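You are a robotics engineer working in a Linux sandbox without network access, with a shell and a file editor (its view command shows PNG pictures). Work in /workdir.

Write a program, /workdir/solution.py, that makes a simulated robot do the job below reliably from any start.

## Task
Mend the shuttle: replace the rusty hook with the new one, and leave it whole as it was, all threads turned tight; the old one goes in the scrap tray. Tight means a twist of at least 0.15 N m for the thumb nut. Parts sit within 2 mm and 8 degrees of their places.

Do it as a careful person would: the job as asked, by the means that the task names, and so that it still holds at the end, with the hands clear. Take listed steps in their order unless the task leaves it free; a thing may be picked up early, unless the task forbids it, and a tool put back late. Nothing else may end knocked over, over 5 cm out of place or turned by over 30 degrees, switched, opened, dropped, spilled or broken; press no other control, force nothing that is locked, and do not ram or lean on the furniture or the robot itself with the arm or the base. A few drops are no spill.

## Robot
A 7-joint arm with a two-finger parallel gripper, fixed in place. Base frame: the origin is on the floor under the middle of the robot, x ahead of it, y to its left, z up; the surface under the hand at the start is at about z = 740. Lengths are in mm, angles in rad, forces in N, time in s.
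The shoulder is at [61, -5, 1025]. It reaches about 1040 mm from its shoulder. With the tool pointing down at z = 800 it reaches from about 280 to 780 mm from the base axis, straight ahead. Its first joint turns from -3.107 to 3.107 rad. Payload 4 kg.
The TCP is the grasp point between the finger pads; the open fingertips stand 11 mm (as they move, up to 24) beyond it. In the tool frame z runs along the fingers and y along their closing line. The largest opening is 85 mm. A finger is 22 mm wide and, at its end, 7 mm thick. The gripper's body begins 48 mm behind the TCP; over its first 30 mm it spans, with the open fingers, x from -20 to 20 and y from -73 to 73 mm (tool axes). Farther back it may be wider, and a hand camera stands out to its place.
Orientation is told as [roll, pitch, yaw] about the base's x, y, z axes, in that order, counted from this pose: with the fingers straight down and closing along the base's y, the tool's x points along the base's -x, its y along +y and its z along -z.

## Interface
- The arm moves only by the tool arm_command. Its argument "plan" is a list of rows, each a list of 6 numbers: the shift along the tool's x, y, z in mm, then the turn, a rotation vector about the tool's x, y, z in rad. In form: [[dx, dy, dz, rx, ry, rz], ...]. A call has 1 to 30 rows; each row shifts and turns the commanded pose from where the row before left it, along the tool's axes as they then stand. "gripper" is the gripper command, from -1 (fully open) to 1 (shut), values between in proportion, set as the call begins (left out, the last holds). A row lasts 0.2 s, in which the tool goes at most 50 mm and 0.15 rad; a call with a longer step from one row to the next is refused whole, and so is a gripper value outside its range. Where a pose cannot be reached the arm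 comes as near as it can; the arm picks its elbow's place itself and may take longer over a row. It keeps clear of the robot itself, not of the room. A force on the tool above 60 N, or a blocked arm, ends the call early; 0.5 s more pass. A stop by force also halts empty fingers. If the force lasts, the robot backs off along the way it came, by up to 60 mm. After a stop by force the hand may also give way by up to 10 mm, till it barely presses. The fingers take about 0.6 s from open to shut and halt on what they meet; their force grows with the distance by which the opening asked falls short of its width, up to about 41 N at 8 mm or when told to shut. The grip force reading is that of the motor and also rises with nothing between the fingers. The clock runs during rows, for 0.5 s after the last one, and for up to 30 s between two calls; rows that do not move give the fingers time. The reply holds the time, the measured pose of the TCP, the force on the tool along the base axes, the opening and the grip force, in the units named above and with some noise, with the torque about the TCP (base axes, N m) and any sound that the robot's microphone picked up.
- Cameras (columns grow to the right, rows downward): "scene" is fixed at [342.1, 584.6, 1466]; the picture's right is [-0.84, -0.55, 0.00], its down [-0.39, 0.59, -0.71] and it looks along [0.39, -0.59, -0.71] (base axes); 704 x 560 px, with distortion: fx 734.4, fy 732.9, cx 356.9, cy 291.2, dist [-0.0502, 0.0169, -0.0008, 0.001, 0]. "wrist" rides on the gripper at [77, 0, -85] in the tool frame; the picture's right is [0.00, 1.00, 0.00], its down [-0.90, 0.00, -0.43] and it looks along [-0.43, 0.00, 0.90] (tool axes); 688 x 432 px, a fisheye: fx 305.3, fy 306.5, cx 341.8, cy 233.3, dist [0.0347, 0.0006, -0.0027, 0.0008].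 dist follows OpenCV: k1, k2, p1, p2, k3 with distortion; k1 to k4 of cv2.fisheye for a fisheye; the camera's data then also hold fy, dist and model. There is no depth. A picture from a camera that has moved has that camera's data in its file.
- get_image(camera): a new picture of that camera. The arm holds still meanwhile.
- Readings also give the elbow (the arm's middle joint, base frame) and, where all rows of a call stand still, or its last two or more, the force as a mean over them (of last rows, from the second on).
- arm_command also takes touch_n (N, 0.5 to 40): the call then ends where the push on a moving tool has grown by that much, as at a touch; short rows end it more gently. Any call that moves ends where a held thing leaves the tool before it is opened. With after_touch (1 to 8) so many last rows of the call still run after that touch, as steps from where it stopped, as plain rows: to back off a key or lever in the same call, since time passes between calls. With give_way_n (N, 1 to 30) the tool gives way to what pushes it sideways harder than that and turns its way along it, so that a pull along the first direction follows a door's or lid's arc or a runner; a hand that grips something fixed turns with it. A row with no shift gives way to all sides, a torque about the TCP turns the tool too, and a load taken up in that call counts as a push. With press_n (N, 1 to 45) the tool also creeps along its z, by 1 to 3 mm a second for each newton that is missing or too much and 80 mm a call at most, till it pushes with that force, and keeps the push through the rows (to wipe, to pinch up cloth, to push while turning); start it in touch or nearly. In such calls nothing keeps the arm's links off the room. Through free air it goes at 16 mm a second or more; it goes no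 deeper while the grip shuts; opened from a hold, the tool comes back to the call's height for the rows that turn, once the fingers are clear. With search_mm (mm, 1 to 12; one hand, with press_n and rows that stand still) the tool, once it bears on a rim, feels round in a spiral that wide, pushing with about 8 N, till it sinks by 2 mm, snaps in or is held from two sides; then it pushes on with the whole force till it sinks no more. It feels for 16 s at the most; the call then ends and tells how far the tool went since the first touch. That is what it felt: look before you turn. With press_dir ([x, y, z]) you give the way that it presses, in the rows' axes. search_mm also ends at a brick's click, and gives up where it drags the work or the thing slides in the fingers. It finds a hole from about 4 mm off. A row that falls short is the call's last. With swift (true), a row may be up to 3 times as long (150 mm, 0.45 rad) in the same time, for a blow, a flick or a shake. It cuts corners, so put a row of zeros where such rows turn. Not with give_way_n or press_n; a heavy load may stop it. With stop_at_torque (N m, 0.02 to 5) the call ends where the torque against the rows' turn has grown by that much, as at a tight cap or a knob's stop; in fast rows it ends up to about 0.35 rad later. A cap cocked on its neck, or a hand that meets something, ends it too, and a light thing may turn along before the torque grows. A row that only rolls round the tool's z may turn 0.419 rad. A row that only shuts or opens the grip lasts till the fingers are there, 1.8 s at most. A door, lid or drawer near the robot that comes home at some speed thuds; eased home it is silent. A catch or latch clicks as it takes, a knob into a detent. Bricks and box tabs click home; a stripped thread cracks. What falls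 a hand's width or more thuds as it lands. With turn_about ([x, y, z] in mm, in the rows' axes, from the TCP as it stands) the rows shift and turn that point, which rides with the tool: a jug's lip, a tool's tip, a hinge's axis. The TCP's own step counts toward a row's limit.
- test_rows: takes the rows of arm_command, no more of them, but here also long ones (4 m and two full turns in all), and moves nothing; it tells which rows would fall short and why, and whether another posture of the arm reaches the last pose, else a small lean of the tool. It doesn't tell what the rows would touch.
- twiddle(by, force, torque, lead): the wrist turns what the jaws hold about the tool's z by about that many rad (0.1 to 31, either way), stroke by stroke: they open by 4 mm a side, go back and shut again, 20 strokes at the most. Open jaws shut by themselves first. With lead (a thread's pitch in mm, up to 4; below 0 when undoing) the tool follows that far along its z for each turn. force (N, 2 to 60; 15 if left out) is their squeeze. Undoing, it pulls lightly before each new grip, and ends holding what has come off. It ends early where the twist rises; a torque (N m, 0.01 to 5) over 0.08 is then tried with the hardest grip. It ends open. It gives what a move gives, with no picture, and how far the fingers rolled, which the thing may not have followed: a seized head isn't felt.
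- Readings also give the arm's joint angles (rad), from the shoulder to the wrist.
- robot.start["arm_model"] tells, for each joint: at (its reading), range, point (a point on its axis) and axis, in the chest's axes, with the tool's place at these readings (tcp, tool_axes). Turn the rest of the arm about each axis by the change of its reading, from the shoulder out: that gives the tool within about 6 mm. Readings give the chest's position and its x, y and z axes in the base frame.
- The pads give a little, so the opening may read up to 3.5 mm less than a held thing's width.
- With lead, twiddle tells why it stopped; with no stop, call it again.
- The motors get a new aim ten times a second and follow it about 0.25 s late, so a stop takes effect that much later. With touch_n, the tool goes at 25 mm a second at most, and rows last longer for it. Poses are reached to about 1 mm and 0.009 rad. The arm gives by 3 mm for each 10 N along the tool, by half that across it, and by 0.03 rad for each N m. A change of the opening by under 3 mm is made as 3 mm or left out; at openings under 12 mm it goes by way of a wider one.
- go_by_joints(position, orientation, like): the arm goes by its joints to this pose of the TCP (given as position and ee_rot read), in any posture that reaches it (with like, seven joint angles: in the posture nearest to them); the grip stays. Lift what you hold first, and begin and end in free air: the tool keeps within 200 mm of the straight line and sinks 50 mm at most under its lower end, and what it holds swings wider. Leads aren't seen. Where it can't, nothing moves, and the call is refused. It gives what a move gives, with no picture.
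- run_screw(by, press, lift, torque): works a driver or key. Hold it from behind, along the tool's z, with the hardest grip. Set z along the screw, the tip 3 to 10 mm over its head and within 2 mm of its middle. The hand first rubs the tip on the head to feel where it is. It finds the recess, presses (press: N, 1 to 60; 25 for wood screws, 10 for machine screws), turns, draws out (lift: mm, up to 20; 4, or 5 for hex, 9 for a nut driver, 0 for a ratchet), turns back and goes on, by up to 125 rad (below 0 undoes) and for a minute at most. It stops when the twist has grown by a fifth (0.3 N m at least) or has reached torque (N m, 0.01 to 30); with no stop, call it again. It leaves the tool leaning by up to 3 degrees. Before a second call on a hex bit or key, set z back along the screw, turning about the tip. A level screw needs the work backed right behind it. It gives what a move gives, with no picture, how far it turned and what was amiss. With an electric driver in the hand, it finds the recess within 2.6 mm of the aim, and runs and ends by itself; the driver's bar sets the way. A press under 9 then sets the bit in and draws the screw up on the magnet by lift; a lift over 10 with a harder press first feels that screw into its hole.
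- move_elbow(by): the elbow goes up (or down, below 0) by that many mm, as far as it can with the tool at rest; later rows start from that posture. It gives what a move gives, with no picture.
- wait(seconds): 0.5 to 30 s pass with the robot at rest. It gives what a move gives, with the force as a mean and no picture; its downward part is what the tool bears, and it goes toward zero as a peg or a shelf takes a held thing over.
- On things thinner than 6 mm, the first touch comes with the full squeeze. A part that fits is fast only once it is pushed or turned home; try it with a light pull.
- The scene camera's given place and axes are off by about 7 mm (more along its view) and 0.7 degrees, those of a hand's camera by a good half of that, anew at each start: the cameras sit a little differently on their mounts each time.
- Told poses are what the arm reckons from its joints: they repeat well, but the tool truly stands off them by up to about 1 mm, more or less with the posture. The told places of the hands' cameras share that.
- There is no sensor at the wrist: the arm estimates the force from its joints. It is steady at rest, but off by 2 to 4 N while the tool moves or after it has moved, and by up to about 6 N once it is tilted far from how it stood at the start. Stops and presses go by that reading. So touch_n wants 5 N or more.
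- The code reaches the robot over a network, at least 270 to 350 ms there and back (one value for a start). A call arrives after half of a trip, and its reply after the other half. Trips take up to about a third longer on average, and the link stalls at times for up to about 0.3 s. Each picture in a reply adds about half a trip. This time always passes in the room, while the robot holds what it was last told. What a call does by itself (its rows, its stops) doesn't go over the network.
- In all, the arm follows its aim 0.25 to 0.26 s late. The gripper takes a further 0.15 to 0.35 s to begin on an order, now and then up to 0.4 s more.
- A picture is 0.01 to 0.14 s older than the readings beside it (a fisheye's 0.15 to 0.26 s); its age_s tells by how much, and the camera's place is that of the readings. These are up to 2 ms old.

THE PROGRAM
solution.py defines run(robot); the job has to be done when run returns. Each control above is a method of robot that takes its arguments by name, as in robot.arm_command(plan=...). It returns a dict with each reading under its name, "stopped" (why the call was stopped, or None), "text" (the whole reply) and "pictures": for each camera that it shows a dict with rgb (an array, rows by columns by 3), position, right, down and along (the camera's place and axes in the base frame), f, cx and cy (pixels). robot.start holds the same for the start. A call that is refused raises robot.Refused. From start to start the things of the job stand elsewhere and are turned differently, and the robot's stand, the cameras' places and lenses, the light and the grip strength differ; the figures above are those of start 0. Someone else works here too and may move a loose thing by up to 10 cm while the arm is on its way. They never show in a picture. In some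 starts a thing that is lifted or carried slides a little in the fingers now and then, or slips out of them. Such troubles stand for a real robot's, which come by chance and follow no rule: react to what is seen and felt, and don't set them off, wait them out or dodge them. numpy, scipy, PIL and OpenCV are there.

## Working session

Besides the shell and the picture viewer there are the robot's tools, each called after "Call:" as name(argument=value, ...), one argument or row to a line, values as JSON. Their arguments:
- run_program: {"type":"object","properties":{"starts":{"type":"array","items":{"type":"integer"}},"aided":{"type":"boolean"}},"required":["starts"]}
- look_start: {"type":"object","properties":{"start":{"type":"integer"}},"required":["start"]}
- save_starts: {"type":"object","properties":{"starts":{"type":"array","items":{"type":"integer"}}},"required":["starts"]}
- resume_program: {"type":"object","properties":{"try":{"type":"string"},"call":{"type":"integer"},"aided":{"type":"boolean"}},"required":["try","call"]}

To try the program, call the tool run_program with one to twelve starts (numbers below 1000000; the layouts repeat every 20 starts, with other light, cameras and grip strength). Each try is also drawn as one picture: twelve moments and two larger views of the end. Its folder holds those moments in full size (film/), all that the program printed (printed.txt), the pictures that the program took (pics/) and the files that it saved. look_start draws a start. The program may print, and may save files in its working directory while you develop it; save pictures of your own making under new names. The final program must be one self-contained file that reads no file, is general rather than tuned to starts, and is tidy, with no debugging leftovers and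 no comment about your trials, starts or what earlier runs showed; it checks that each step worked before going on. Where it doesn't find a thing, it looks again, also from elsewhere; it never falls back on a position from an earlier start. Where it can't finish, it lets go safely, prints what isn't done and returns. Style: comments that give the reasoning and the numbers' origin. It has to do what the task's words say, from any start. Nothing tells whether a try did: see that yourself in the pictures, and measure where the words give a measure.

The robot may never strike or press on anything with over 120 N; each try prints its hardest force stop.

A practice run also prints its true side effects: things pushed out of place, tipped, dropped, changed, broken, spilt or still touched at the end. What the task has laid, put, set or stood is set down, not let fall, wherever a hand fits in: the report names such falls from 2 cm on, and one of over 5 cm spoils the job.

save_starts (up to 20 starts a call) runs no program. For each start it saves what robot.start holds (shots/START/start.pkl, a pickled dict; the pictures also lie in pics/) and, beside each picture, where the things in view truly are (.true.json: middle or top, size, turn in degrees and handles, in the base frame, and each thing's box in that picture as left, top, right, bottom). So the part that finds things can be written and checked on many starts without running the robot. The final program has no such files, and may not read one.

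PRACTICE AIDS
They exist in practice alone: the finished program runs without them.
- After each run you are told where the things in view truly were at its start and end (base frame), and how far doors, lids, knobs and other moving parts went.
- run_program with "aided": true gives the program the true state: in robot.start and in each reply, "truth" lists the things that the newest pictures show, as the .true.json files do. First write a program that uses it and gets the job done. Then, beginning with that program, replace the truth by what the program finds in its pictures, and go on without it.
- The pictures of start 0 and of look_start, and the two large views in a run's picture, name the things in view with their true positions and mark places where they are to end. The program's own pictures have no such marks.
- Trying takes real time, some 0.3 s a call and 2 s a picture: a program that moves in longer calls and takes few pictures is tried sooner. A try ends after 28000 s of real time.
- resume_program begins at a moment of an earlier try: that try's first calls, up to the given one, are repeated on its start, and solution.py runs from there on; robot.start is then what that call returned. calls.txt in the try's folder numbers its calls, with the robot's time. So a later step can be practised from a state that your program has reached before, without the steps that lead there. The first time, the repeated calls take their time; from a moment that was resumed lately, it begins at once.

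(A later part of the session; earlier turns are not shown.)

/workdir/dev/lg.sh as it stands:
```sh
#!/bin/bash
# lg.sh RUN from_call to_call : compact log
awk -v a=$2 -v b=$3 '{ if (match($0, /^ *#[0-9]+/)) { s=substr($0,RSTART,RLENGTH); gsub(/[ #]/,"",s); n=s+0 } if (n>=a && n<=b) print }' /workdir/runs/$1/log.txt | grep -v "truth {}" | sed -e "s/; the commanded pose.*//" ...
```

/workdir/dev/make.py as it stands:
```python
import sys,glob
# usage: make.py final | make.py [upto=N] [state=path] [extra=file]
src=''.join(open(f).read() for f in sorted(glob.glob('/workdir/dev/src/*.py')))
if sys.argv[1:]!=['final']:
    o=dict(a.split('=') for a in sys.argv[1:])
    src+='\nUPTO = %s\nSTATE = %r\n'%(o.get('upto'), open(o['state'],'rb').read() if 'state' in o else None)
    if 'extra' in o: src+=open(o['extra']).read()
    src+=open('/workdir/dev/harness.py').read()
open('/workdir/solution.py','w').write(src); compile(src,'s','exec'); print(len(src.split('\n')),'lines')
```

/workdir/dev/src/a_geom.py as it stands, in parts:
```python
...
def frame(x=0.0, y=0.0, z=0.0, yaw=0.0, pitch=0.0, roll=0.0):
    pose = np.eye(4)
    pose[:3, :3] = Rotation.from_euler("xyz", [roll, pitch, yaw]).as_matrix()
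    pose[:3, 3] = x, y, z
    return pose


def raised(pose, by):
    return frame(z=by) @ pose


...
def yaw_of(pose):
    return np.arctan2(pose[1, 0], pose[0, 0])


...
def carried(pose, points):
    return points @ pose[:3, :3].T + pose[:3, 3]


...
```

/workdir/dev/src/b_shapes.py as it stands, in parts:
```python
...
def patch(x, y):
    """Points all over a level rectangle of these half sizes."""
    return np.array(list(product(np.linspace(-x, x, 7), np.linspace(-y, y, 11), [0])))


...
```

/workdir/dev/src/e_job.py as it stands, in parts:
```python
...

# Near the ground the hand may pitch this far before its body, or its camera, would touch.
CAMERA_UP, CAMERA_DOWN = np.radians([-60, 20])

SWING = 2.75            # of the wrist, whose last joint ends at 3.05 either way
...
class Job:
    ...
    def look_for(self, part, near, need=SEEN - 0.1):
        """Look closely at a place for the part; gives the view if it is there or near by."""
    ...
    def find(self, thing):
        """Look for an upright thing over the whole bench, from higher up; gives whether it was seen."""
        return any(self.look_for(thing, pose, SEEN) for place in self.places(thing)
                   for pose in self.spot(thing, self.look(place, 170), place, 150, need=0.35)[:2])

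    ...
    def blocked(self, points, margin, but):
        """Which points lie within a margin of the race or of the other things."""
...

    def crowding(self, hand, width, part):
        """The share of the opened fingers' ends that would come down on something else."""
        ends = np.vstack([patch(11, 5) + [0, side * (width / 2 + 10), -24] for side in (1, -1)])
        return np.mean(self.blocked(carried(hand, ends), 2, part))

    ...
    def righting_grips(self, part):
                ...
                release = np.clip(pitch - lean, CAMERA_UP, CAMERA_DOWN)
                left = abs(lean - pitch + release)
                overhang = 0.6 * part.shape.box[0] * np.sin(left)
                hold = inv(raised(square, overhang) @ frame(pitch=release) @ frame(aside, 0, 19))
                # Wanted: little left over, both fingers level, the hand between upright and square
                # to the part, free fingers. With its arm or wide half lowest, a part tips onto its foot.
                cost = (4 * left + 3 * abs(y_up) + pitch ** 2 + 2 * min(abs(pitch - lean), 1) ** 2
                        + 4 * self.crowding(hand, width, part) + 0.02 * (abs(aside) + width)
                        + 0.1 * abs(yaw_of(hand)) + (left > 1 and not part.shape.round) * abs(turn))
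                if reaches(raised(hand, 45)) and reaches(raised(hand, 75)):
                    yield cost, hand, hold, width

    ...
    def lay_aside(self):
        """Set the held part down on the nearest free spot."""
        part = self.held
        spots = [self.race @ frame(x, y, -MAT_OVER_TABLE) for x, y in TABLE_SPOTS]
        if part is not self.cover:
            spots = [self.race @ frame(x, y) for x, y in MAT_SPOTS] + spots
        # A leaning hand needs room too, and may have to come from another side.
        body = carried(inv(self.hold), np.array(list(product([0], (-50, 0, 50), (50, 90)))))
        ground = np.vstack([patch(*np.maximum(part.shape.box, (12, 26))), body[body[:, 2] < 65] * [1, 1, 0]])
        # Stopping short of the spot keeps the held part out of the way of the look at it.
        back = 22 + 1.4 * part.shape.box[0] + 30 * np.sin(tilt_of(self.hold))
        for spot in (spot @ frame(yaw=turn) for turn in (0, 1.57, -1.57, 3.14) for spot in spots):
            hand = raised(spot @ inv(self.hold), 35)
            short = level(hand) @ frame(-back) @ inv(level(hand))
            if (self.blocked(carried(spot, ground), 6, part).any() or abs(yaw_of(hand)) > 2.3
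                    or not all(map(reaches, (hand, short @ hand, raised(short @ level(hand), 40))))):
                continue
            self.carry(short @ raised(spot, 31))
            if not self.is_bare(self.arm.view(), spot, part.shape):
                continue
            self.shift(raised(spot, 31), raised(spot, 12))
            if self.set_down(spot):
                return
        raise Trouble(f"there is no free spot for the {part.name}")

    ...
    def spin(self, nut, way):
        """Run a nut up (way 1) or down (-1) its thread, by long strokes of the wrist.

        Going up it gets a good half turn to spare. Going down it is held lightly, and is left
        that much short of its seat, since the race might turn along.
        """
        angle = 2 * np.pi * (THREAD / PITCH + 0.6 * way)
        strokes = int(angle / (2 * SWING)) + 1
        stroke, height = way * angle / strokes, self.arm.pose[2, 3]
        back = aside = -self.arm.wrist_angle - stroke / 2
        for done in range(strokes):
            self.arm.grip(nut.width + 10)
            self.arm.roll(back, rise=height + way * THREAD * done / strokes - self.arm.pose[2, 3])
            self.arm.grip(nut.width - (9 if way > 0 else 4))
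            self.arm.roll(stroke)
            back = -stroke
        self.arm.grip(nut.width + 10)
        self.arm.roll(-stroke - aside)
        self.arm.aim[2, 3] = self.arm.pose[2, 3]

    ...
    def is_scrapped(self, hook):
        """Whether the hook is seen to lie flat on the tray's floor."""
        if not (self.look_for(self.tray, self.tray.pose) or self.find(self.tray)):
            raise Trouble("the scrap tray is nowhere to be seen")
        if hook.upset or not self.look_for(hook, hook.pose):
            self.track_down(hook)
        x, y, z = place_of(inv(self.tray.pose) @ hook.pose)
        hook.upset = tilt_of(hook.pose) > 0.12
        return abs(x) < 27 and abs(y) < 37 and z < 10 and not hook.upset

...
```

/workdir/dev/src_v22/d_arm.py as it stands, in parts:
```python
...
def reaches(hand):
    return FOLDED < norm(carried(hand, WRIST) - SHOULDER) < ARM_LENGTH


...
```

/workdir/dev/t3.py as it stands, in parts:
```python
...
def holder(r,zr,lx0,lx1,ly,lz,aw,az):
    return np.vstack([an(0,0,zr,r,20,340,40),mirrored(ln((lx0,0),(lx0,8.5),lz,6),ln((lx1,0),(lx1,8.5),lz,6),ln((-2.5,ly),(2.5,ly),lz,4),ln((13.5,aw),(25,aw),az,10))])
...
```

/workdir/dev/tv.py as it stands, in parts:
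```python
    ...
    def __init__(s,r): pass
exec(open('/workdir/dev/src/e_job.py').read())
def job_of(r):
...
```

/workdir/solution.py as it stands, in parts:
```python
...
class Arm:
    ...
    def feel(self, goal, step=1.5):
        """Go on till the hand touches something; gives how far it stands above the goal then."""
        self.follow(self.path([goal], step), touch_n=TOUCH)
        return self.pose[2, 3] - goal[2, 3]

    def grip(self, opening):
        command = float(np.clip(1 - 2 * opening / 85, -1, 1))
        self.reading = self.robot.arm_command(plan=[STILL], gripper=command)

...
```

```bash
cd /workdir && cp -r dev/src dev/src_v24 && python3 - <<'E'
p='dev/src/e_job.py'; s=open(p).read()
def rep(a,b):
    global s
    assert s.count(a)==1,(s.count(a),a)
    s=s.replace(a,b)
rep('''# Near the ground the hand may pitch this far before its body, or its camera, would touch.
CAMERA_UP, CAMERA_DOWN = np.radians([-60, 20])
''','''# Near the ground the hand may pitch this far and still keep its body and its camera 25 clear of it.
CAMERA_UP, CAMERA_DOWN = np.radians([-60, 32])
HAND_BULK = np.array([*product([0], (-50, 0, 50), (50, 90)), *product([99], (-30, 0, 30), [74])])
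''')
rep('''    def crowding(self, hand, width, part):''','''    def fouls(self, hand, part):
        """Whether a leaning hand's body or camera would be over something, and as low as the race."""
        points = carried(hand, HAND_BULK)
        low = points[points[:, 2] < self.mat + 62]
        low[:, 2] = self.mat
        return self.blocked(low, 6, part).any()

    def crowding(self, hand, width, part):''')
rep('''+ (left > 1 and not part.shape.round) * abs(turn))
                if reaches(raised(hand, 45)) and reaches(raised(hand, 75)):
''','''+ 0.4 * abs(turn) * (left > 1 and not part.shape.round))
                if reaches(raised(hand, 45)) and reaches(raised(hand, 75)) and not self.fouls(hand, part):
''')
rep('''        # A leaning hand needs room too, and may have to come from another side.
        body = carried(inv(self.hold), np.array(list(product([0], (-50, 0, 50), (50, 90)))))
        ground = np.vstack([patch(*np.maximum(part.shape.box, (12, 26))), body[body[:, 2] < 65] * [1, 1, 0]])
''','''        ground = patch(*np.maximum(part.shape.box, (12, 26)))       # with the opened fingers
''')
rep('''        for spot in (spot @ frame(yaw=turn) for turn in (0, 1.57, -1.57, 3.14) for spot in spots):
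''','''        # A leaning hand may have to come from another side.
        for spot in (spot @ frame(yaw=turn) for turn in (0, 1.57, -1.57, 3.14) for spot in spots):
''')
rep('''            if (self.blocked(carried(spot, ground), 6, part).any() or abs(yaw_of(hand)) > 2.3
''','''            if (self.blocked(carried(spot, ground), 6, part).any() or abs(yaw_of(hand)) > 2.3
                    or self.fouls(spot @ inv(self.hold), part)
''')
open(p,'w').write(s)
E
dev/lg.sh 024_start68 22 40 170; grep SAVED runs/024_start68/log.txt | head -2; grep -h "< check_seat" runs/024_*/log.txt runs/023_*/log.txt | sed -e 's/.*check_seat(\(.*\)) = None pose.*in race/\1/' | sort | cut -c1-60 | paste - - - 
```

```text
#22 view w=0.0 hand (673.20 105.90 840.00 0.4°)
< race_stands(view22) = True d=(-0.40 0.65 0.00 -0.2°) m=0.61
< passes(new hook, view16, (699.79 -45.98 752.71 -1.3°), 0.50) = True m=0.76 w=-0.19
< passes(new hook, view16, (698.49 -48.81 739.11 -5.9°), 0.50) = False m=0.41 w=-0.19
< passes(new hook, view16, (700.57 -44.45 759.65 -0.7°), 0.50) = True m=0.94 w=-0.19
< passes(new hook, view16, (701.55 -42.85 766.07 -0.5°), 0.50) = True m=0.89 w=-0.18
< passes(new hook, view16, (702.84 -39.44 779.58 3.8°), 0.50) = False m=0.46 w=-0.18
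< passes(scrap tray, view4, (709.58 329.55 751.93 0.2°), 0.50) = True m=0.79 w=0.88
< passes(scrap tray, view4, (712.48 316.30 751.84 0.2°), 0.50) = True m=0.50 w=0.83
< passes(scrap tray, view4, (720.17 326.86 751.65 0.4°), 0.50) = False m=0.39 w=0.81
< passes(scrap tray, view4, (709.54 339.70 752.04 0.2°), 0.50) = True m=0.53 w=0.91
< passes(scrap tray, view4, (706.43 332.98 742.36 -0.1°), 0.50) = True m=0.68 w=0.87
< passes(scrap tray, view4, (712.85 326.69 737.71 0.4°), 0.50) = True m=0.52 w=0.80
< passes(scrap tray, view4, (716.04 336.80 738.86 0.6°), 0.50) = False m=0.41 w=0.84
< passes(scrap tray, view4, (706.97 351.30 737.33 0.1°), 0.50) = False m=0.42 w=0.87
< passes(scrap tray, view4, (712.20 323.59 759.44 0.2°), 0.50) = True m=0.71 w=0.87
< passes(scrap tray, view4, (712.25 310.16 759.33 0.3°), 0.50) = True m=0.51 w=0.84
< passes(scrap tray, view4, (722.53 323.65 759.28 0.3°), 0.50) = False m=0.40 w=0.79
< passes(scrap tray, view4, (712.17 333.43 759.57 0.3°), 0.50) = False m=0.39 w=0.98
< passes(scrap tray, view4, (712.57 318.81 763.22 0.5°), 0.50) = True m=0.51 w=0.85
< passes(scrap tray, view4, (696.54 315.11 765.58 -89.8°), 0.50) = True m=0.60 w=0.79
< passes(scrap tray, view4, (713.45 128.60 767.64 0.6°), 0.50) = False m=0.51 w=0.13
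< passes(scrap tray, view4, (712.46 305.46 765.51 0.7°), 0.50) = False m=0.36 w=0.69
< passes(scrap tray, view4, (701.97 307.83 777.00 -89.8°), 0.50) = True m=0.56 w=0.77
< passes(scrap tray, view4, (718.98 317.12 779.37 -0.0°), 0.50) = False m=0.37 w=0.89
< passes(scrap tray, view4, (704.83 307.54 788.74 -89.8°), 0.50) = False m=0.43 w=0.73
< passes(scrap tray, view16, (715.37 84.04 737.62 0.2°), 0.50) = False m=0.44 w=0.14
< passes(scrap tray, view16, (705.37 74.39 738.51 -89.9°), 0.50) = False m=0.38 w=0.16
< passes(scrap tray, view16, (714.91 129.24 738.33 0.5°), 0.50) = False m=0.37 w=0.24
< passes(scrap tray, view16, (714.17 83.00 759.67 0.5°), 0.50) = False m=0.40 w=0.12
< passes(scrap tray, view16, (691.39 -133.30 758.94 -89.9°), 0.50) = False m=0.36 w=-0.04
< passes(scrap tray, view16, (681.30 -120.97 758.85 0.2°), 0.50) = False m=0.36 w=-0.05
< passes(scrap tray, view16, (713.96 82.80 767.72 0.7°), 0.50) = False m=0.39 w=0.12
< passes(scrap tray, view16, (704.00 71.50 779.44 -90.1°), 0.50) = False m=0.38 w=0.16
< passes(scrap tray, view16, (713.92 100.59 779.71 0.2°), 0.50) = False m=0.37 w=0.21
SAVED state 0 call 22
< set_up() = None race (708.04 105.26 751.92 0.1°) cam [ 6.6   2.52  8.57 -0.3  -4.3  -2.66  3.08]
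< persist(set_up) = None 
> persist(take_off, bobbin holder)
> take_off(bobbin holder)
> pick(bobbin holder)
#23  {1, 'gripper': 0.14} t54 (673.20 105.60 839.90 0.4°) F [0.5, -1.1, -0.9] w 36.9 g 0.1 
#24  {3} t55 (673.20 105.70 839.90 0.0°) F [1.0, -1.5, -1.1] w 36.9 g 0.0 
#25 view w=36.9 hand (673.20 105.70 839.90 -0.1° t0.8)
< passes(bobbin holder, view25, (707.87 105.17 783.92 -0.2°), need=0.40) = True m=0.82 w=-0.11
> grasp(bobbin holder, view25)
#26  {3} t57 (707.10 104.90 839.70 0.0°) F [-0.2, -0.7, -0.5] w 36.9 g 0.0 
#27  {1, T} t58 (708.20 105.50 837.70 0.0°) F [-0.1, -1.1, -0.4] w 36.9 g 0.0 
< feel((707.87 105.17 837.42 -0.2°), step=5) = 0.28 
#28 view w=36.9 hand (708.20 105.50 837.70 -0.1°)
#29  {8, T} t61 (708.40 105.00 815.50 -0.4°) F [0.1, -1.7, -0.3] w 36.9 g 0.1 
< feel((708.04 105.26 815.44 -0.3°), step=3) = 0.06 
#30  {1, 'gripper': 0.64} t62 (708.20 105.00 815.10 -0.4°) F [0.2, -1.5, -0.6] w 24.3 g 35.3 
#31 view w=24.3 hand (708.20 105.00 815.10 -0.4° t0.8)
< see_hold(view31, sure=True) = (0.13 -0.07 -31.16 -0.7°) was (-0.16 0.00 -31.16 0.0°) m=0.79
< grasp(bobbin holder, view25) = True 
< pick(bobbin holder) = None pose (708.04 105.26 783.94 -0.3°) in race (0.00 0.00 32.02 -0.4°)
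> lay_aside()
#32  {6, T} t64 (708.20 105.30 839.40 -0.4°) F [-0.7, 0.1, -0.4] w 24.3 g 35.0 
< feel((708.04 105.26 839.08 -0.3°), step=4) = 0.32 
#33  {12} t67 (650.00 224.80 814.90 0.5°) F [1.1, -0.6, 1.0] w 14.7 g 0.1 stopped in row 10: the held thing left the tool
! lay_aside() Trouble('the bobbin holder slipped from the fingers')
! take_off(bobbin holder) Trouble('the bobbin holder slipped from the fingers')
> take_off(bobbin holder)
> pick(bobbin holder)
#34  {3} t68 (650.00 224.70 840.50 0.5°) F [0.9, -1.5, -0.4] w 14.7 g 0.0 
#35  {1, 'gripper': 0.14} t70 (649.90 224.70 840.20 0.5°) F [0.9, -1.4, -0.7] w 36.9 g 0.0 
> look_round(bobbin holder, (650.07 224.73 751.92 -0.2°))
#36  {1, 'gripper': 1.0} t71 (649.90 224.70 840.20 0.5°) F [1.0, -1.6, -0.9] w 0.0 g 33.6 
#37  {4} t73 (614.80 225.20 851.20 -0.0°) F [1.6, -1.2, 0.3] w 0.0 g 34.2 
#38 view w=0.0 hand (614.80 225.20 851.20 -0.1°)
#39  {7} t75 (575.00 370.00 851.60 -0.0°) F [0.3, -0.2, 0.2] w 0.0 g 34.2 
#40 view w=0.0 hand (575.00 370.00 851.60 -0.0° t0.8)
SAVED state 0 call 22
SAVED state 1 call 264
bobbin (-0.05 0.69 32.00 0.0°)	bobbin (-0.38 0.17 32.00 0.0°)	bobbin (-0.42 0.93 32.00 0.0°)
bobbin (-0.84 0.54 32.00 0.0°)	bobbin (-0.87 0.34 32.00 0.0°)	bobbin (-0.99 0.44 32.00 0.0°)
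bobbin (0.01 0.11 32.00 -0.0°)	bobbin (0.07 0.21 32.00 -0.0°)	bobbin (0.22 -0.46 32.00 0.0°)
bobbin (0.26 -0.53 32.00 0.0°)	bobbin (0.35 -0.12 32.00 0.0°)	bobbin (0.48 0.73 32.00 0.0°)
bobbin (0.66 0.15 32.00 -0.0°)	bobbin (0.95 -0.06 32.00 -0.0°)	bobbin holder (-0.23 -0.51 32.00 -0.4°)
bobbin holder (-0.23 0.38 32.00 0.1°)	bobbin holder (-0.44 -0.10 32.00 -0.7°)	bobbin holder (-0.51 0.43 32.00 1.5°)
bobbin holder (-0.95 -0.58 32.00 0.2°)	bobbin holder (-1.09 0.56 32.00 -1.8°)	bobbin holder (0.07 -0.02 32.00 0.1°)
bobbin holder (0.18 0.39 32.00 0.5°)	bobbin holder (0.24 0.43 32.00 -0.3°)	bobbin holder (0.26 -0.25 32.00 0.4°)
bobbin holder (0.27 0.10 32.00 -1.3°)	bobbin holder (0.53 0.07 32.00 -0.5°)	bobbin holder (0.68 0.53 32.00 -2.2°)
bobbin holder (0.75 -0.39 32.00 0.5°)	new hook (-0.08 -0.19 26.00 -1.6°)	new hook (-0.14 0.55 26.00 1.1°)
new hook (-0.15 -0.06 26.00 0.2°)	new hook (-0.25 -0.09 26.00 0.1°)	new hook (-0.33 -0.24 26.00 -0.0°)
new hook (-0.44 0.24 26.00 0.0°)	new hook (-0.52 -0.05 26.00 -0.2°)	new hook (-1.09 0.09 26.00 0.4°)
new hook (0.00 0.09 26.00 -0.3°)	new hook (0.03 -0.07 26.00 0.5°)	new hook (0.04 -0.01 26.00 -0.1°)
new hook (0.20 0.53 26.00 -0.0°)	new hook (0.28 -0.27 26.00 1.5°)	new hook (0.33 0.10 26.00 -0.0°)
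race cover (-0.01 0.50 32.00 0.3°)	race cover (-0.03 0.62 32.00 0.4°)	race cover (-0.12 0.18 32.00 0.4°)
race cover (-0.36 0.27 32.00 0.6°)	race cover (-0.41 -0.07 32.00 0.1°)	race cover (0.09 0.61 32.00 0.5°)
race cover (0.28 0.34 32.00 -0.3°)	race cover (0.32 0.26 32.00 -0.1°)	race cover (0.42 0.04 32.00 0.3°)
race cover (0.49 0.58 32.00 0.1°)	race cover (0.50 0.34 32.00 0.1°)	race cover (0.53 -0.38 32.00 -0.1°)
race cover (0.75 0.26 32.00 0.1°)	race cover (1.07 0.47 32.00 -0.3°)	
```

```bash
cd /workdir && python3 - <<'E'
p='dev/src/e_job.py'; s=open(p).read()
def rep(a,b):
    global s
    assert s.count(a)==1,(s.count(a),a)
    s=s.replace(a,b)
rep('''        if not (self.look_for(self.tray, self.tray.pose) or self.find(self.tray)):
''','''        # The rim's two edges can be taken for each other, so only a close match is accepted as it is.
        if not (self.look_for(self.tray, self.tray.pose, need=0.7) or self.find(self.tray)):
''')
open(p,'w').write(s)
E
cat > dev/x4.py <<'E'

_persist4 = Job.persist
def _p4(self, step, *a):
    if a and not hasattr(self, 'x4'):
        self.x4 = 1; self.holder.pose = frame(650.07, 224.73, 751.92); self.holder.upset = True
        self.arm.aim = self.arm.pose; self.arm.free_moves = 0
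    return _persist4(self, step, *a)
Job.persist = _p4
E
python3 dev/make.py upto=1 state=runs/024_start68/state00.pk extra=dev/x4.py
```

```text
1379 lines
```

Call:
resume_program(
  try="024_start68",
  call=33,
  aided=true,
)

```text
start 68: the program ran to its end; ended at 247 s after 65 calls; force stops 0; side effects: none; picture: runs/025_start68/film.png
truly, at the start (base frame, mm): new hook middle [704.0, -45.0, 770.0], turned -90.0 degrees; race cover middle [708.0, 105.0, 792.0], turned -90.0 degrees; bobbin holder middle [715.0, 105.0, 793.0], turned -90.0 degrees; thumb nut middle [708.0, 155.0, 797.0], turned -90.0 degrees; thumb nut middle [708.0, 55.0, 797.0], turned -90.0 degrees; rusty hook middle [712.0, 105.0, 788.0], turned -90.0 degrees; scrap top [710.0, 330.0, 757.0], turned -90.0 degrees; shuttle race middle [708.0, 105.0, 776.0], turned -90.0 degrees; scrap tray middle [710.0, 330.0, 764.0], turned -90.0 degrees; shuttle repair board middle [770.0, 105.0, 750.0], turned -90.0 degrees
truly, at the end (base frame, mm): new hook middle [704.0, -45.0, 770.0], turned -90.0 degrees; shuttle bobbin middle [708.0, 105.0, 791.0], turned -90.0 degrees; race cover middle [708.0, 105.0, 792.0], turned -90.0 degrees; bobbin holder middle [710.0, 226.0, 761.0], turned -90.0 degrees; thumb nut middle [708.0, 155.0, 797.0], turned -90.0 degrees; thumb nut middle [708.0, 55.0, 797.0], turned -90.0 degrees; rusty hook middle [712.0, 105.0, 788.0], turned -90.0 degrees; scrap top [710.0, 330.0, 757.0], turned -90.0 degrees; scrap tray middle [710.0, 330.0, 764.0], turned -90.0 degrees; shuttle race middle [708.0, 105.0, 776.0], turned -90.0 degrees; shuttle repair board middle [770.0, 105.0, 750.0], turned -90.0 degrees; shuttle leaflet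 middle [1030.0, 105.0, 873.0], turned -90.0 degrees
The shuttle is mended.
```

```bash
cd /workdir; grep -E "^ *[<!>] (look_round|stand_up|find\(|grasp)|^ *! |truth \{'" runs/025_start68/log.txt | cut -c1-200 | head -40
```

```text
   > look_round(bobbin holder, (650.07 224.73 751.92 0.0°))
        truth {'new hook': ([704.0, -45.0, 770.0], -90.0, 0), 'shuttle bobbin': ([708.0, 105.0, 791.0], -90.0, 0), 'race cover': ([708.0, 105.0, 792.0], -90.0, 0), 'bobbin holder': ([636.0, 265.0, 761
   < look_round(bobbin holder, (650.07 224.73 751.92 0.0°)) = True pose (633.19 259.05 767.50 62.9° t175.3) in race (-74.62 153.90 15.58 62.8° t175.3)
   > stand_up(bobbin holder, [])
        truth {'bobbin holder': ([626.0, 225.0, 800.0], -90.0, 88)}
   < stand_up(bobbin holder, []) = True 
   > look_round(bobbin holder, (702.86 225.25 751.92 0.1°))
        truth {'bobbin holder': ([679.0, 226.0, 761.0], -90.0, 0)}
   < look_round(bobbin holder, (702.86 225.25 751.92 0.1°)) = True pose (672.17 225.76 751.81 -0.4° t1.2) in race (-35.69 120.55 -0.11 -0.4° t1.2)
   > grasp(bobbin holder, view73)
   < grasp(bobbin holder, view73) = True 
        truth {'bobbin holder': ([657.0, 225.0, 793.0], -90.0, 0)}
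```

```bash
cd /workdir && python3 dev/make.py final && awk 'length>108 {print FNR": "$0}' solution.py; sed -n '/^# -* the job/,/^class Job/p' solution.py; sed -n '/taking, carrying, setting down/,/fitting parts/p' solution.py
```

```text
1263 lines
# ---------------------------------------------------------------- the job

@dataclass(eq=False)
class Part:
    name: str
    shape: Shape
    seat: np.ndarray    # its place in the race's frame
    grip: tuple         # the TCP in the part's frame: the tips end 3 mm or so over what is below
    width: float        # between the pads
    height: float
    meets: float        # how far above its seat it first meets pin, stud or rim
    leeway: float       # how far round from square the fingers may take it
    warmth: tuple       # range of its colour
    underside: Shape = None
    pose: np.ndarray = None
    upset: bool = False     # it may no longer stand upright


STEEL, BRASS, RUST = (-9, 0.35), (0.15, 9), (0.35, 9)    # log of red over blue, against the grey mat
MAT_OVER_TABLE = 13.0
LEVELS = (0, -MAT_OVER_TABLE, 7, 15, 28, 38)    # mat, table, stand or tray, plate, the race's seats
LOOK_HEIGHT, LOOK_BACK = 88.0, 35.0     # from here the tips clear the race and hide little
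SURVEY = [(640, 30), (520, 30), (560, 260), (560, -200), (400, 30)]
# Steps aside and turns of the hand that put the camera above a place and then all round it.
SIDES = [(0, 0, 0), (-40, 145, 0), (80, 72, 0), (80, -72, 0), (-40, -145, 0),
         (-125, -30, -1.5), (-125, 30, 1.5)]
SEEN = 0.5      # the share of a thing's edges that has to show; shade and glare hide some

# Free ground beside and before the race, in its frame. The far side may be out of reach.
MAT_SPOTS = [(-5, 120), (-58, 120), (-58, -112), (-58, -205), (-58, -260), (-5, -215), (45, 120),
             (45, -112), (-5, -270), (90, 120), (90, -112)]
TABLE_SPOTS = [(-142, 0), (-142, -150), (-142, 150), (-210, 0), (-210, -150), (-210, 150)]

# The bores have about 0.5 mm of play. Misses are felt for on a sunflower's spiral, out to 1.5 mm.
PECKS = [0.4 * np.sqrt(k) * np.array([np.cos(2.4 * k), np.sin(2.4 * k), np.sin(1.7 * k) / np.sqrt(k or 1)])
         for k in range(15)]

# Near the ground the hand may pitch this far and still keep its body and its camera 25 clear of it.
CAMERA_UP, CAMERA_DOWN = np.radians([-60, 32])
HAND_BULK = np.array([*product([0], (-50, 0, 50), (50, 90)), *product([99], (-30, 0, 30), [74])])

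SWING = 2.75            # of the wrist, whose last joint ends at 3.05 either way
PITCH = 0.8             # of the studs' thread
THREAD = 5.0            # a nut runs on this much of it, and rests loose that far above its seat
TWIST, TIGHT = 0.25, 0.17   # N m: tightened to, and checked for; 0.15 is asked


class Job:
    # ------------------------------------------------------------ taking, carrying, setting down

    def blocked(self, points, margin, but):
        """Which points lie within a margin of the race or of the other things."""
        hits = self.in_race(points, margin)
        for thing in self.things:
            if thing is not but and not (thing is self.cover and self.is_seated(thing)):
                local = carried(inv(level(thing.pose)), points)
                gap = norm(np.maximum(abs(local[:, :2]) - thing.shape.box, 0), axis=1)
                hits |= (gap < margin) & (local[:, 2] < thing.height + margin)
        return hits

    def fouls(self, hand, part):
        """Whether a leaning hand's body or camera would be over something, and as low as the race."""
        points = carried(hand, HAND_BULK)
        low = points[points[:, 2] < self.mat + 62]
        low[:, 2] = self.mat
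        return self.blocked(low, 6, part).any()

    def crowding(self, hand, width, part):
        """The share of the opened fingers' ends that would come down on something else."""
        ends = np.vstack([patch(11, 5) + [0, side * (width / 2 + 10), -24] for side in (1, -1)])
        return np.mean(self.blocked(carried(hand, ends), 2, part))

    def best_grip(self, part):
        """The hand's pose for taking an upright part: square to it, or else the least crowded."""
        pose = frame(*place_of(part.pose), yaw_of(self.race)) if part.shape.round else part.pose
        leeway = 0 if self.is_seated(part) else part.leeway
        hands = [pose @ frame(*part.grip, turn) for turn in (0, 0.5, -0.5, 1, -1, 1.55, -1.55)
                 if abs(turn) <= leeway]
        return min(hands, key=lambda hand: self.crowding(hand, part.width, part))

    @staticmethod
    def leaned(hand):
        """Lean the hand about its tips' lower edge as far as a distant grip needs it."""
        tips = frame(-11, 0, -tip_length(20))
        for lean in np.radians(range(0, 35, 3)):
            for way in (-1, 1):
                pose = hand @ tips @ frame(pitch=way * lean) @ inv(tips)
                pose = raised(pose, (way > 0) * 22 * np.sin(lean))      # the tips are 22 wide
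                if reaches(raised(pose, 25)):
                    return pose
        raise Trouble("it lies out of reach")

    def pick(self, part):
        """Find a part and shut the fingers on it. One that lies badly is first laid aside upright."""
        tried, foiled = [], False
        for _ in range(12):
            self.set_fingers(part.width + 12)
            was_seated = self.is_seated(part)
            view = None if part.upset else self.look_for(part, part.pose)
            if was_seated and not (view and self.is_seated(part)):
                self.locate_race()
            if view:
                if self.grasp(part, view):
                    return
                part.upset = foiled = True
            else:
                self.track_down(part)
                # The tilt is seen to about 0.07.
                if tilt_of(part.pose) > 0.12 or (foiled and not self.is_seated(part)):
                    foiled = not self.stand_up(part, tried)
                part.pose = level(part.pose)
        raise Trouble(f"the {part.name} could not be gripped")

    def approach(self, hand, short):
        """Come down along the fingers to this far short of a grip; gives False if they meet something."""
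        above = hand @ frame(z=short)
        self.travel(raised(above, max(0, self.mat + LOOK_HEIGHT - above[2, 3])))
        return self.arm.feel(above, step=5) < 3

    def grasp(self, part, first):
        """Shut the fingers on an upright part that a view has just shown; gives whether they hold it."""
        grip = inv(part.pose) @ self.best_grip(part)
        if not self.approach(self.leaned(part.pose @ grip), part.height + 6):
            return False
        # A last look: it may have been moved meanwhile, and two views give its height.
        second = self.arm.view()
        pose = fit([first, second], part.shape, part.pose, rise=0.3 if self.is_seated(part) else 3)
        if min(view.match(part.shape, pose) for view in (first, second)) < 0.3:
            return False
        part.pose = self.on_ground(pose)
        if self.arm.feel(self.leaned(part.pose @ grip), step=3) > 2.5:
            return False
        self.arm.grip(part.width - 9)
        if abs(self.arm.opening - part.width) > 2.5:
            self.arm.grip(self.arm.opening + 12)
            return False
        self.held, self.hold = part, inv(self.arm.pose) @ part.pose
        self.hold[1, 3] = 0     # the fingers centre it
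        if part.shape.round:
            self.hold = self.hold @ frame(yaw=-yaw_of(self.hold))
        self.hold = self.see_hold(self.arm.view(), sure=True)
        return True

    def righting_grips(self, part):
        """Ways to take a fallen part so that pitching the hand stands it up: cost, hand, hold, width.

        The pitch that is left over, the part tips back by itself, or it takes a second go.
        """
        waist = np.subtract(part.grip, (0, 0, 19))      # 5 mm inside the fingertips
        by_outline = part.width > 20 or tilt_of(part.pose) > 1.4    # and not by its pin or lugs
        for turn, aside in product(np.radians(range(-180, 180, 10)), (0, -6, 6)):
            square, width = frame(*waist, turn), part.width
            if by_outline:
                x, y, _ = carried(inv(square), part.shape.edges[:, :3]).T
                y = y[abs(x - aside) < 13]
                square, width = square @ frame(y=(y.min() + y.max()) / 2), np.ptp(y)
            elif not part.leeway and abs(np.sin(turn)) > 0.01:
                continue
            x_up, y_up, z_up = (part.pose @ square)[2, :3]
            lean = (np.arctan2(-x_up, z_up) + 2.8) % (2 * np.pi) - 2.8
            for pitch in np.arange(CAMERA_DOWN, -0.62, -0.08):
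                hand = part.pose @ square @ frame(pitch=pitch - lean) @ frame(aside, 0, 19)
                release = np.clip(pitch - lean, CAMERA_UP, CAMERA_DOWN)
                left = abs(lean - pitch + release)
                overhang = 0.6 * part.shape.box[0] * np.sin(left)
                hold = inv(raised(square, overhang) @ frame(pitch=release) @ frame(aside, 0, 19))
                # Wanted: little left over, both fingers level, the hand between upright and square
                # to the part, free fingers. With its arm or wide half lowest, a part tips onto its foot.
                cost = (4 * left + 3 * abs(y_up) + pitch ** 2 + 2 * min(abs(pitch - lean), 1) ** 2
                        + 4 * self.crowding(hand, width, part) + 0.02 * (abs(aside) + width)
                        + 0.1 * abs(yaw_of(hand)) + 0.4 * abs(turn) * (left > 1 and not part.shape.round))
                if reaches(raised(hand, 45)) and reaches(raised(hand, 75)) and not self.fouls(hand, part):
                    yield cost, hand, hold, width

    def stand_up(self, part, tried):
        """Take a part as it lies, by a grip not yet tried, and lay it aside; False if it is missed."""
        def cost(way):
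            return way[0] + sum(np.exp(-apart(way[1], old) / 8 - 3 * norm((way[1] - old)[:3, :3]))
                                for old in tried)

        ways = list(self.righting_grips(part))
        if not ways:
            raise Trouble(f"the {part.name} lies out of reach")
        _, hand, hold, width = min(ways, key=cost)
        tried.append(hand)
        part.upset = True
        self.set_fingers(width + 10)
        if not self.approach(hand, 25) or self.arm.feel(hand, step=2) > 9:
            return False
        self.arm.grip(part.width - 9)
        if not 0.6 * width < self.arm.opening < width + 5:
            self.arm.grip(width + 10)
            return False
        self.held, self.hold = part, hold
        self.lay_aside()
        return True

    def on_ground(self, pose):
        """Put a pose at the height of the mat or the table, if it is that near to one."""
        for ground in (self.mat, self.mat - MAT_OVER_TABLE):
            if abs(pose[2, 3] - ground) < 2:
                return raised(pose, ground - pose[2, 3])
        return pose

    def see_hold(self, view, sure=False):
        """The held part's pose in the hand as the view shows it; None if it is not about as it was."""
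        shape, expected = self.held.shape, view.hand @ self.hold
        slack = [1.5, 0.3, 0, 0 if shape.round else 0.1, 0, 0]
        pose = settle([view], shape.edges, lambda change: expected @ frame(*change), slack, (4, 2.5, 1.5))
        shift, turn = (2, 0.2) if sure else (0.6, 0.035)
        if (view.match(shape, pose) > 0.25 and apart(pose, expected) < shift
                and abs(wrap(yaw_of(pose) - yaw_of(expected))) < turn):
            return inv(view.hand) @ pose
        return self.hold if sure else None

    def check_grip(self):
        """Note where the held part is, and whether it is still held."""
        part = self.held
        part.pose = level(self.arm.pose @ self.hold)
        if self.arm.opening < part.width - 3 or "left the tool" in str(self.arm.reading["stopped"]):
            self.held, part.upset = None, True
            part.pose[2, 3] = self.mat + self.is_seated(part) * part.seat[2, 3]
            raise Trouble(f"the {part.name} slipped from the fingers")

    def shift(self, *poses, step=20.0):
        """Move the held part through these poses."""
        try:
            self.arm.move(*[pose @ inv(self.hold) for pose in poses], step=step)
        finally:
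            self.check_grip()

    def carry(self, goal):
        """Carry the held part to a pose, no higher than the things on the way need."""
        part, start = self.held, self.arm.aim @ self.hold
        hand = goal @ inv(self.hold)
        if part.upset or self.arm.is_barred(hand):
            # Wide turns are made high over the race, and the way is gone with the hand upright.
            high = self.mat + LOOK_HEIGHT + 12
            self.draw_out(raised(start, high - self.arm.aim[2, 3]))
            self.shift(frame(*hand[:2, 3], high, yaw_of(hand)) @ self.hold)
            self.shift(raised(goal, high - hand[2, 3]), goal)
            return
        count = int(apart(start, goal) / 20) + 1
        poses = [between(start, goal, i / count) for i in range(count + 1)]
        outline = patch(*part.shape.box)
        # The race's body with its nuts stands 51 high; nothing else is higher than 25.
        near_race = [(abs(carried(inv(self.race) @ pose, outline)[:, :2]) < (43, 76)).all(axis=1).any()
                     for pose in poses]
        poses = [raised(pose, self.mat + (56 if any(near_race[max(i - 1, 0):i + 2]) else 31) - pose[2, 3])
                 for i, pose in enumerate(poses)]
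        if poses[0][2, 3] > start[2, 3] + 3:
            self.draw_out(poses[0])
        self.shift(*poses, goal)

    def draw_out(self, goal):
        """Lift the held part off its pin or studs, gently in case it binds."""
        part = self.held
        for _ in range(3):
            short = -self.arm.feel(goal @ inv(self.hold), step=4)
            self.check_grip()
            if short < 3:
                return
        self.arm.feel(raised(self.arm.aim, -30))
        self.release()
        raise Trouble(f"the {part.name} does not come off")

    def set_down(self, pose):
        """Lower the held part till it stands, and let go; gives False if it meets something early."""
        if self.arm.feel(raised(pose, -4) @ inv(self.hold)) > 4 + 8:
            self.check_grip()
            return False
        part = self.held
        self.release()
        part.pose = pose
        return True

    def release(self):
        self.check_grip()
        part, self.held = self.held, None
        self.arm.grip(self.arm.opening + 12)
        self.arm.move(raised(self.arm.aim, part.height + 6), step=10)

    def is_bare(self, view, pose, shape):
        """Whether the view shows no edges on the ground that a shape would take up."""
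        dx, dy, clear = view.slopes(place_of(pose), 75, 1.0)
        x, y = np.meshgrid(np.arange(-75, 76), np.arange(-75, 76), indexing="ij")
        inside = abs(np.stack([x, y], -1) @ pose[:2, :2]) < np.add(shape.box, 6)
        return np.sum((np.sqrt((dx * dx + dy * dy).sum(2)) > 20) & clear & inside.all(2)) < 20

    def lay_aside(self):
        """Set the held part down on the nearest free spot."""
        part = self.held
        spots = [self.race @ frame(x, y, -MAT_OVER_TABLE) for x, y in TABLE_SPOTS]
        if part is not self.cover:
            spots = [self.race @ frame(x, y) for x, y in MAT_SPOTS] + spots
        ground = patch(*np.maximum(part.shape.box, (12, 26)))       # with the opened fingers
        # Stopping short of the spot keeps the held part out of the way of the look at it.
        back = 22 + 1.4 * part.shape.box[0] + 30 * np.sin(tilt_of(self.hold))
        # A leaning hand may have to come from another side.
        for spot in (spot @ frame(yaw=turn) for turn in (0, 1.57, -1.57, 3.14) for spot in spots):
            hand = raised(spot @ inv(self.hold), 35)
            short = level(hand) @ frame(-back) @ inv(level(hand))
            if (self.blocked(carried(spot, ground), 6, part).any() or abs(yaw_of(hand)) > 2.3
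                    or self.fouls(spot @ inv(self.hold), part)
                    or not all(map(reaches, (hand, short @ hand, raised(short @ level(hand), 40))))):
                continue
            self.carry(short @ raised(spot, 31))
            if not self.is_bare(self.arm.view(), spot, part.shape):
                continue
            self.shift(raised(spot, 31), raised(spot, 12))
            if self.set_down(spot):
                return
        raise Trouble(f"there is no free spot for the {part.name}")

    # ------------------------------------------------------------ fitting parts
```

```bash
cd /workdir && python3 - <<'E'
import ast,re
s=open('solution.py').read(); t=ast.parse(s)
names=set()
for n in ast.walk(t):
    if isinstance(n,(ast.FunctionDef,ast.ClassDef)): names.add(n.name)
    if isinstance(n,ast.Name) and isinstance(n.ctx,ast.Store): names.add(n.id)
    if isinstance(n,ast.Attribute) and isinstance(n.ctx,ast.Store): names.add(n.attr)
    if isinstance(n,ast.alias): names.add(n.asname or n.name)
    if isinstance(n,ast.arg): names.add(n.arg)
print([n for n in names if len(re.findall(r'\b'+re.escape(n)+r'\b',s))<2])
print([l.strip() for l in s.split('\n') if re.search(r'\b(trial|tries|run \d|start \d|earlier|debug|TODO|truth|open\()',l)])
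E
```

```text
[]
[]
```

```bash
cd /workdir && python3 - <<'E'
p='dev/src/e_job.py'; s=open(p).read()
def rep(a,b,n=1):
    global s
    assert s.count(a)==n,(s.count(a),a)
    s=s.replace(a,b)
rep("self.arm.grip(part.width - 9)","self.arm.grip(part.width - SQUEEZE)",2)
rep("(9 if way > 0 else 4)","(SQUEEZE if way > 0 else SQUEEZE - 5)")
rep('''SWING = 2.75 ''','''SQUEEZE = 9.0           # the fingers' force is full when told to go 8 narrower than a thing
SWING = 2.75 ''')
rep('''SURVEY = [(640, 30), (520, 30), (560, 260), (560, -200), (400, 30)]
''','''SURVEY = [(640, 30), (520, 30), (560, 260), (560, -200), (400, 30)]     # over all that the arm reaches
''')
rep('''# Near the ground the hand may pitch this far and still keep its body and its camera 25 clear of it.
CAMERA_UP, CAMERA_DOWN = np.radians([-60, 32])
HAND_BULK = np.array([*product([0], (-50, 0, 50), (50, 90)), *product([99], (-30, 0, 30), [74])])
''','''# Points on the gripper's body and on the camera's outer edge, in the hand frame. On the ground, the
# hand may pitch this far either way and still keep them 25 clear of it.
HAND_BULK = np.array([*product([0], (-50, 0, 50), (50, 90)), *product([99], (-30, 0, 30), [74])])
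CAMERA_UP, CAMERA_DOWN = np.radians([-60, 32])
''')
rep('''        if self.arm.feel(raised(pose, -4) @ inv(self.hold)) > 4 + 8:
''','''        # A part that was taken askew may hang up to 8 lower than thought.
        if self.arm.feel(raised(pose, -4) @ inv(self.hold)) - 4 > 8:
''')
rep('''        return np.sum((np.sqrt((dx * dx + dy * dy).sum(2)) > 20) & clear & inside.all(2)) < 20
''','''        # Wood grain and shadows are softer than this; a part's rim is some 70 cells long.
        return np.sum((np.sqrt((dx * dx + dy * dy).sum(2)) > 20) & clear & inside.all(2)) < 20
''')
rep('''        """The held part's pose in the hand as the view shows it; None if it is not about as it was."""
''','''        """The held part's pose in the hand as the view shows it; None if it has slid by the bores' play.

        Just after gripping it is sure not to have slid, and the fingers may have pushed it a little.
        """
''')
open(p,'w').write(s)
E
python3 dev/make.py final && awk 'length>108 {print FNR": "$0}' solution.py; cp solution.py dev/final_v26.py; sed -n '/fitting parts/,$p' solution.py | tail -120
```

```text
1270 lines
        stroke, height = way * angle / strokes, self.arm.pose[2, 3]
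        back = aside = -self.arm.wrist_angle - stroke / 2
        for done in range(strokes):
            self.arm.grip(nut.width + 10)
            self.arm.roll(back, rise=height + way * THREAD * done / strokes - self.arm.pose[2, 3])
            self.arm.grip(nut.width - (SQUEEZE if way > 0 else SQUEEZE - 5))
            self.arm.roll(stroke)
            back = -stroke
        self.arm.grip(nut.width + 10)
        self.arm.roll(-stroke - aside)
        self.arm.aim[2, 3] = self.arm.pose[2, 3]

    def screw_down(self, nut):
        """Run down a nut that rests on its stud; make sure that it is tight and right down."""
        self.arm.feel(raised(self.race @ nut.seat, THREAD) @ frame(*nut.grip), step=3)
        self.spin(nut, -1)
        nut.pose = self.race @ nut.seat
        # A weak grip may slip short of the first twist; the second has to be reached.
        self.arm.control("twiddle", by=8, lead=PITCH, torque=TWIST)
        tight = any("rose to the torque" in str(self.arm.control("twiddle", by=4, lead=PITCH, torque=TIGHT))
                    for _ in range(3))
        self.arm.move(raised(self.arm.aim, 22), step=10)
        if self.feel_top(nut, doubt=10) > 1.5 or not tight:
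            raise Trouble("the thumb nut has not run down tight")

    # ------------------------------------------------------------ the steps

    def persist(self, step, *parts):
        """Try a step till it has worked. Each attempt begins empty-handed, from what is seen then."""
        for attempts_left in range(7, -1, -1):
            try:
                if self.held:
                    self.lay_aside()
                return step(*parts)
            except Trouble as trouble:
                if not attempts_left:
                    raise
                print(f"Trying again: {trouble}.")

    def take(self, part):
        """Get a part into the hand, free of its thread if it has one."""
        self.pick(part)
        if part in self.nuts and self.is_seated(part):
            self.held = None
            self.spin(part, 1)
            part.pose[2, 3] = self.mat + part.seat[2, 3] + THREAD
            self.pick(part)

    def take_off(self, part):
        self.take(part)
        self.lay_aside()

    def is_scrapped(self, hook):
        """Whether the hook is seen to lie flat on the tray's floor."""
        # The rim's two edges can be taken for each other, so only a close match is accepted as it is.
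        if not (self.look_for(self.tray, self.tray.pose, need=0.7) or self.find(self.tray)):
            raise Trouble("the scrap tray is nowhere to be seen")
        if hook.upset or not self.look_for(hook, hook.pose):
            self.track_down(hook)
        x, y, z = place_of(inv(self.tray.pose) @ hook.pose)
        hook.upset = tilt_of(hook.pose) > 0.12
        return abs(x) < 27 and abs(y) < 37 and z < 10 and not hook.upset

    def scrap(self, hook):
        if self.is_scrapped(hook):
            return
        self.take(hook)
        # The tray's floor is 4 up. A spot a little toward the robot is within reach.
        toward = (SHOULDER - place_of(self.tray.pose)) * [1, 1, 0]
        spot = frame(*place_of(self.tray.pose) + 12 * toward / norm(toward) + [0, 0, 4], yaw_of(self.race))
        self.carry(raised(spot, 27))
        view = self.arm.view()
        tray = fit([view], TRAY, self.tray.pose)
        if view.match(TRAY, tray) < 0.25 or apart(tray, self.tray.pose) > 5 or not self.set_down(spot):
            raise Trouble("the tray is not where it was")
        if not self.is_scrapped(hook):
            raise Trouble("the rusty hook does not lie in the tray")

    def put_on(self, part):
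        self.locate_race()
        self.take(part)
        if not self.insert(part, rests=THREAD if part in self.nuts else 0):
            raise Trouble(f"the {part.name} has slid in the fingers or will not go on")
        if part in self.nuts:
            self.screw_down(part)
        else:
            self.check_seat(part)

    def steps(self):
        """The leaflet's order is hook, bobbin, cover, nuts, holder; stripping goes backward."""
        return ([(f"take off the {part.name}", self.take_off, part)
                 for part in (self.holder, *self.nuts, self.cover, self.bobbin)]
                + [("lay the rusty hook in the scrap tray", self.scrap, self.rusty_hook)]
                + [(f"fit the {part.name}", self.put_on, part)
                   for part in (self.new_hook, self.bobbin, self.cover, *self.nuts, self.holder)]
                + [("see that the rusty hook is still in the tray", self.scrap, self.rusty_hook)])

    def withdraw(self):
        """Set down whatever is still held, on a free spot if there is one, and take the hand clear."""
        if self.held:
            with suppress(Trouble):
                self.lay_aside()
        if self.held:
            self.arm.feel(raised(self.arm.aim, -100))
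            self.arm.grip(self.held.width + 12)
        self.arm.follow(self.arm.path([raised(self.arm.aim, 60), frame(-60, 0, 140) @ self.arm.aim], 25))


def run(robot):
    job = Job(robot)
    left = job.steps()
    try:
        job.persist(job.set_up)
        while left:
            job.persist(*left[0][1:])
            left.pop(0)
        print("The shuttle is mended.")
    except (Trouble, robot.Refused) as trouble:
        print(f"Stopped: {trouble}. Not done: {'; '.join(words for words, _, _ in left)}.")
    job.withdraw()
```

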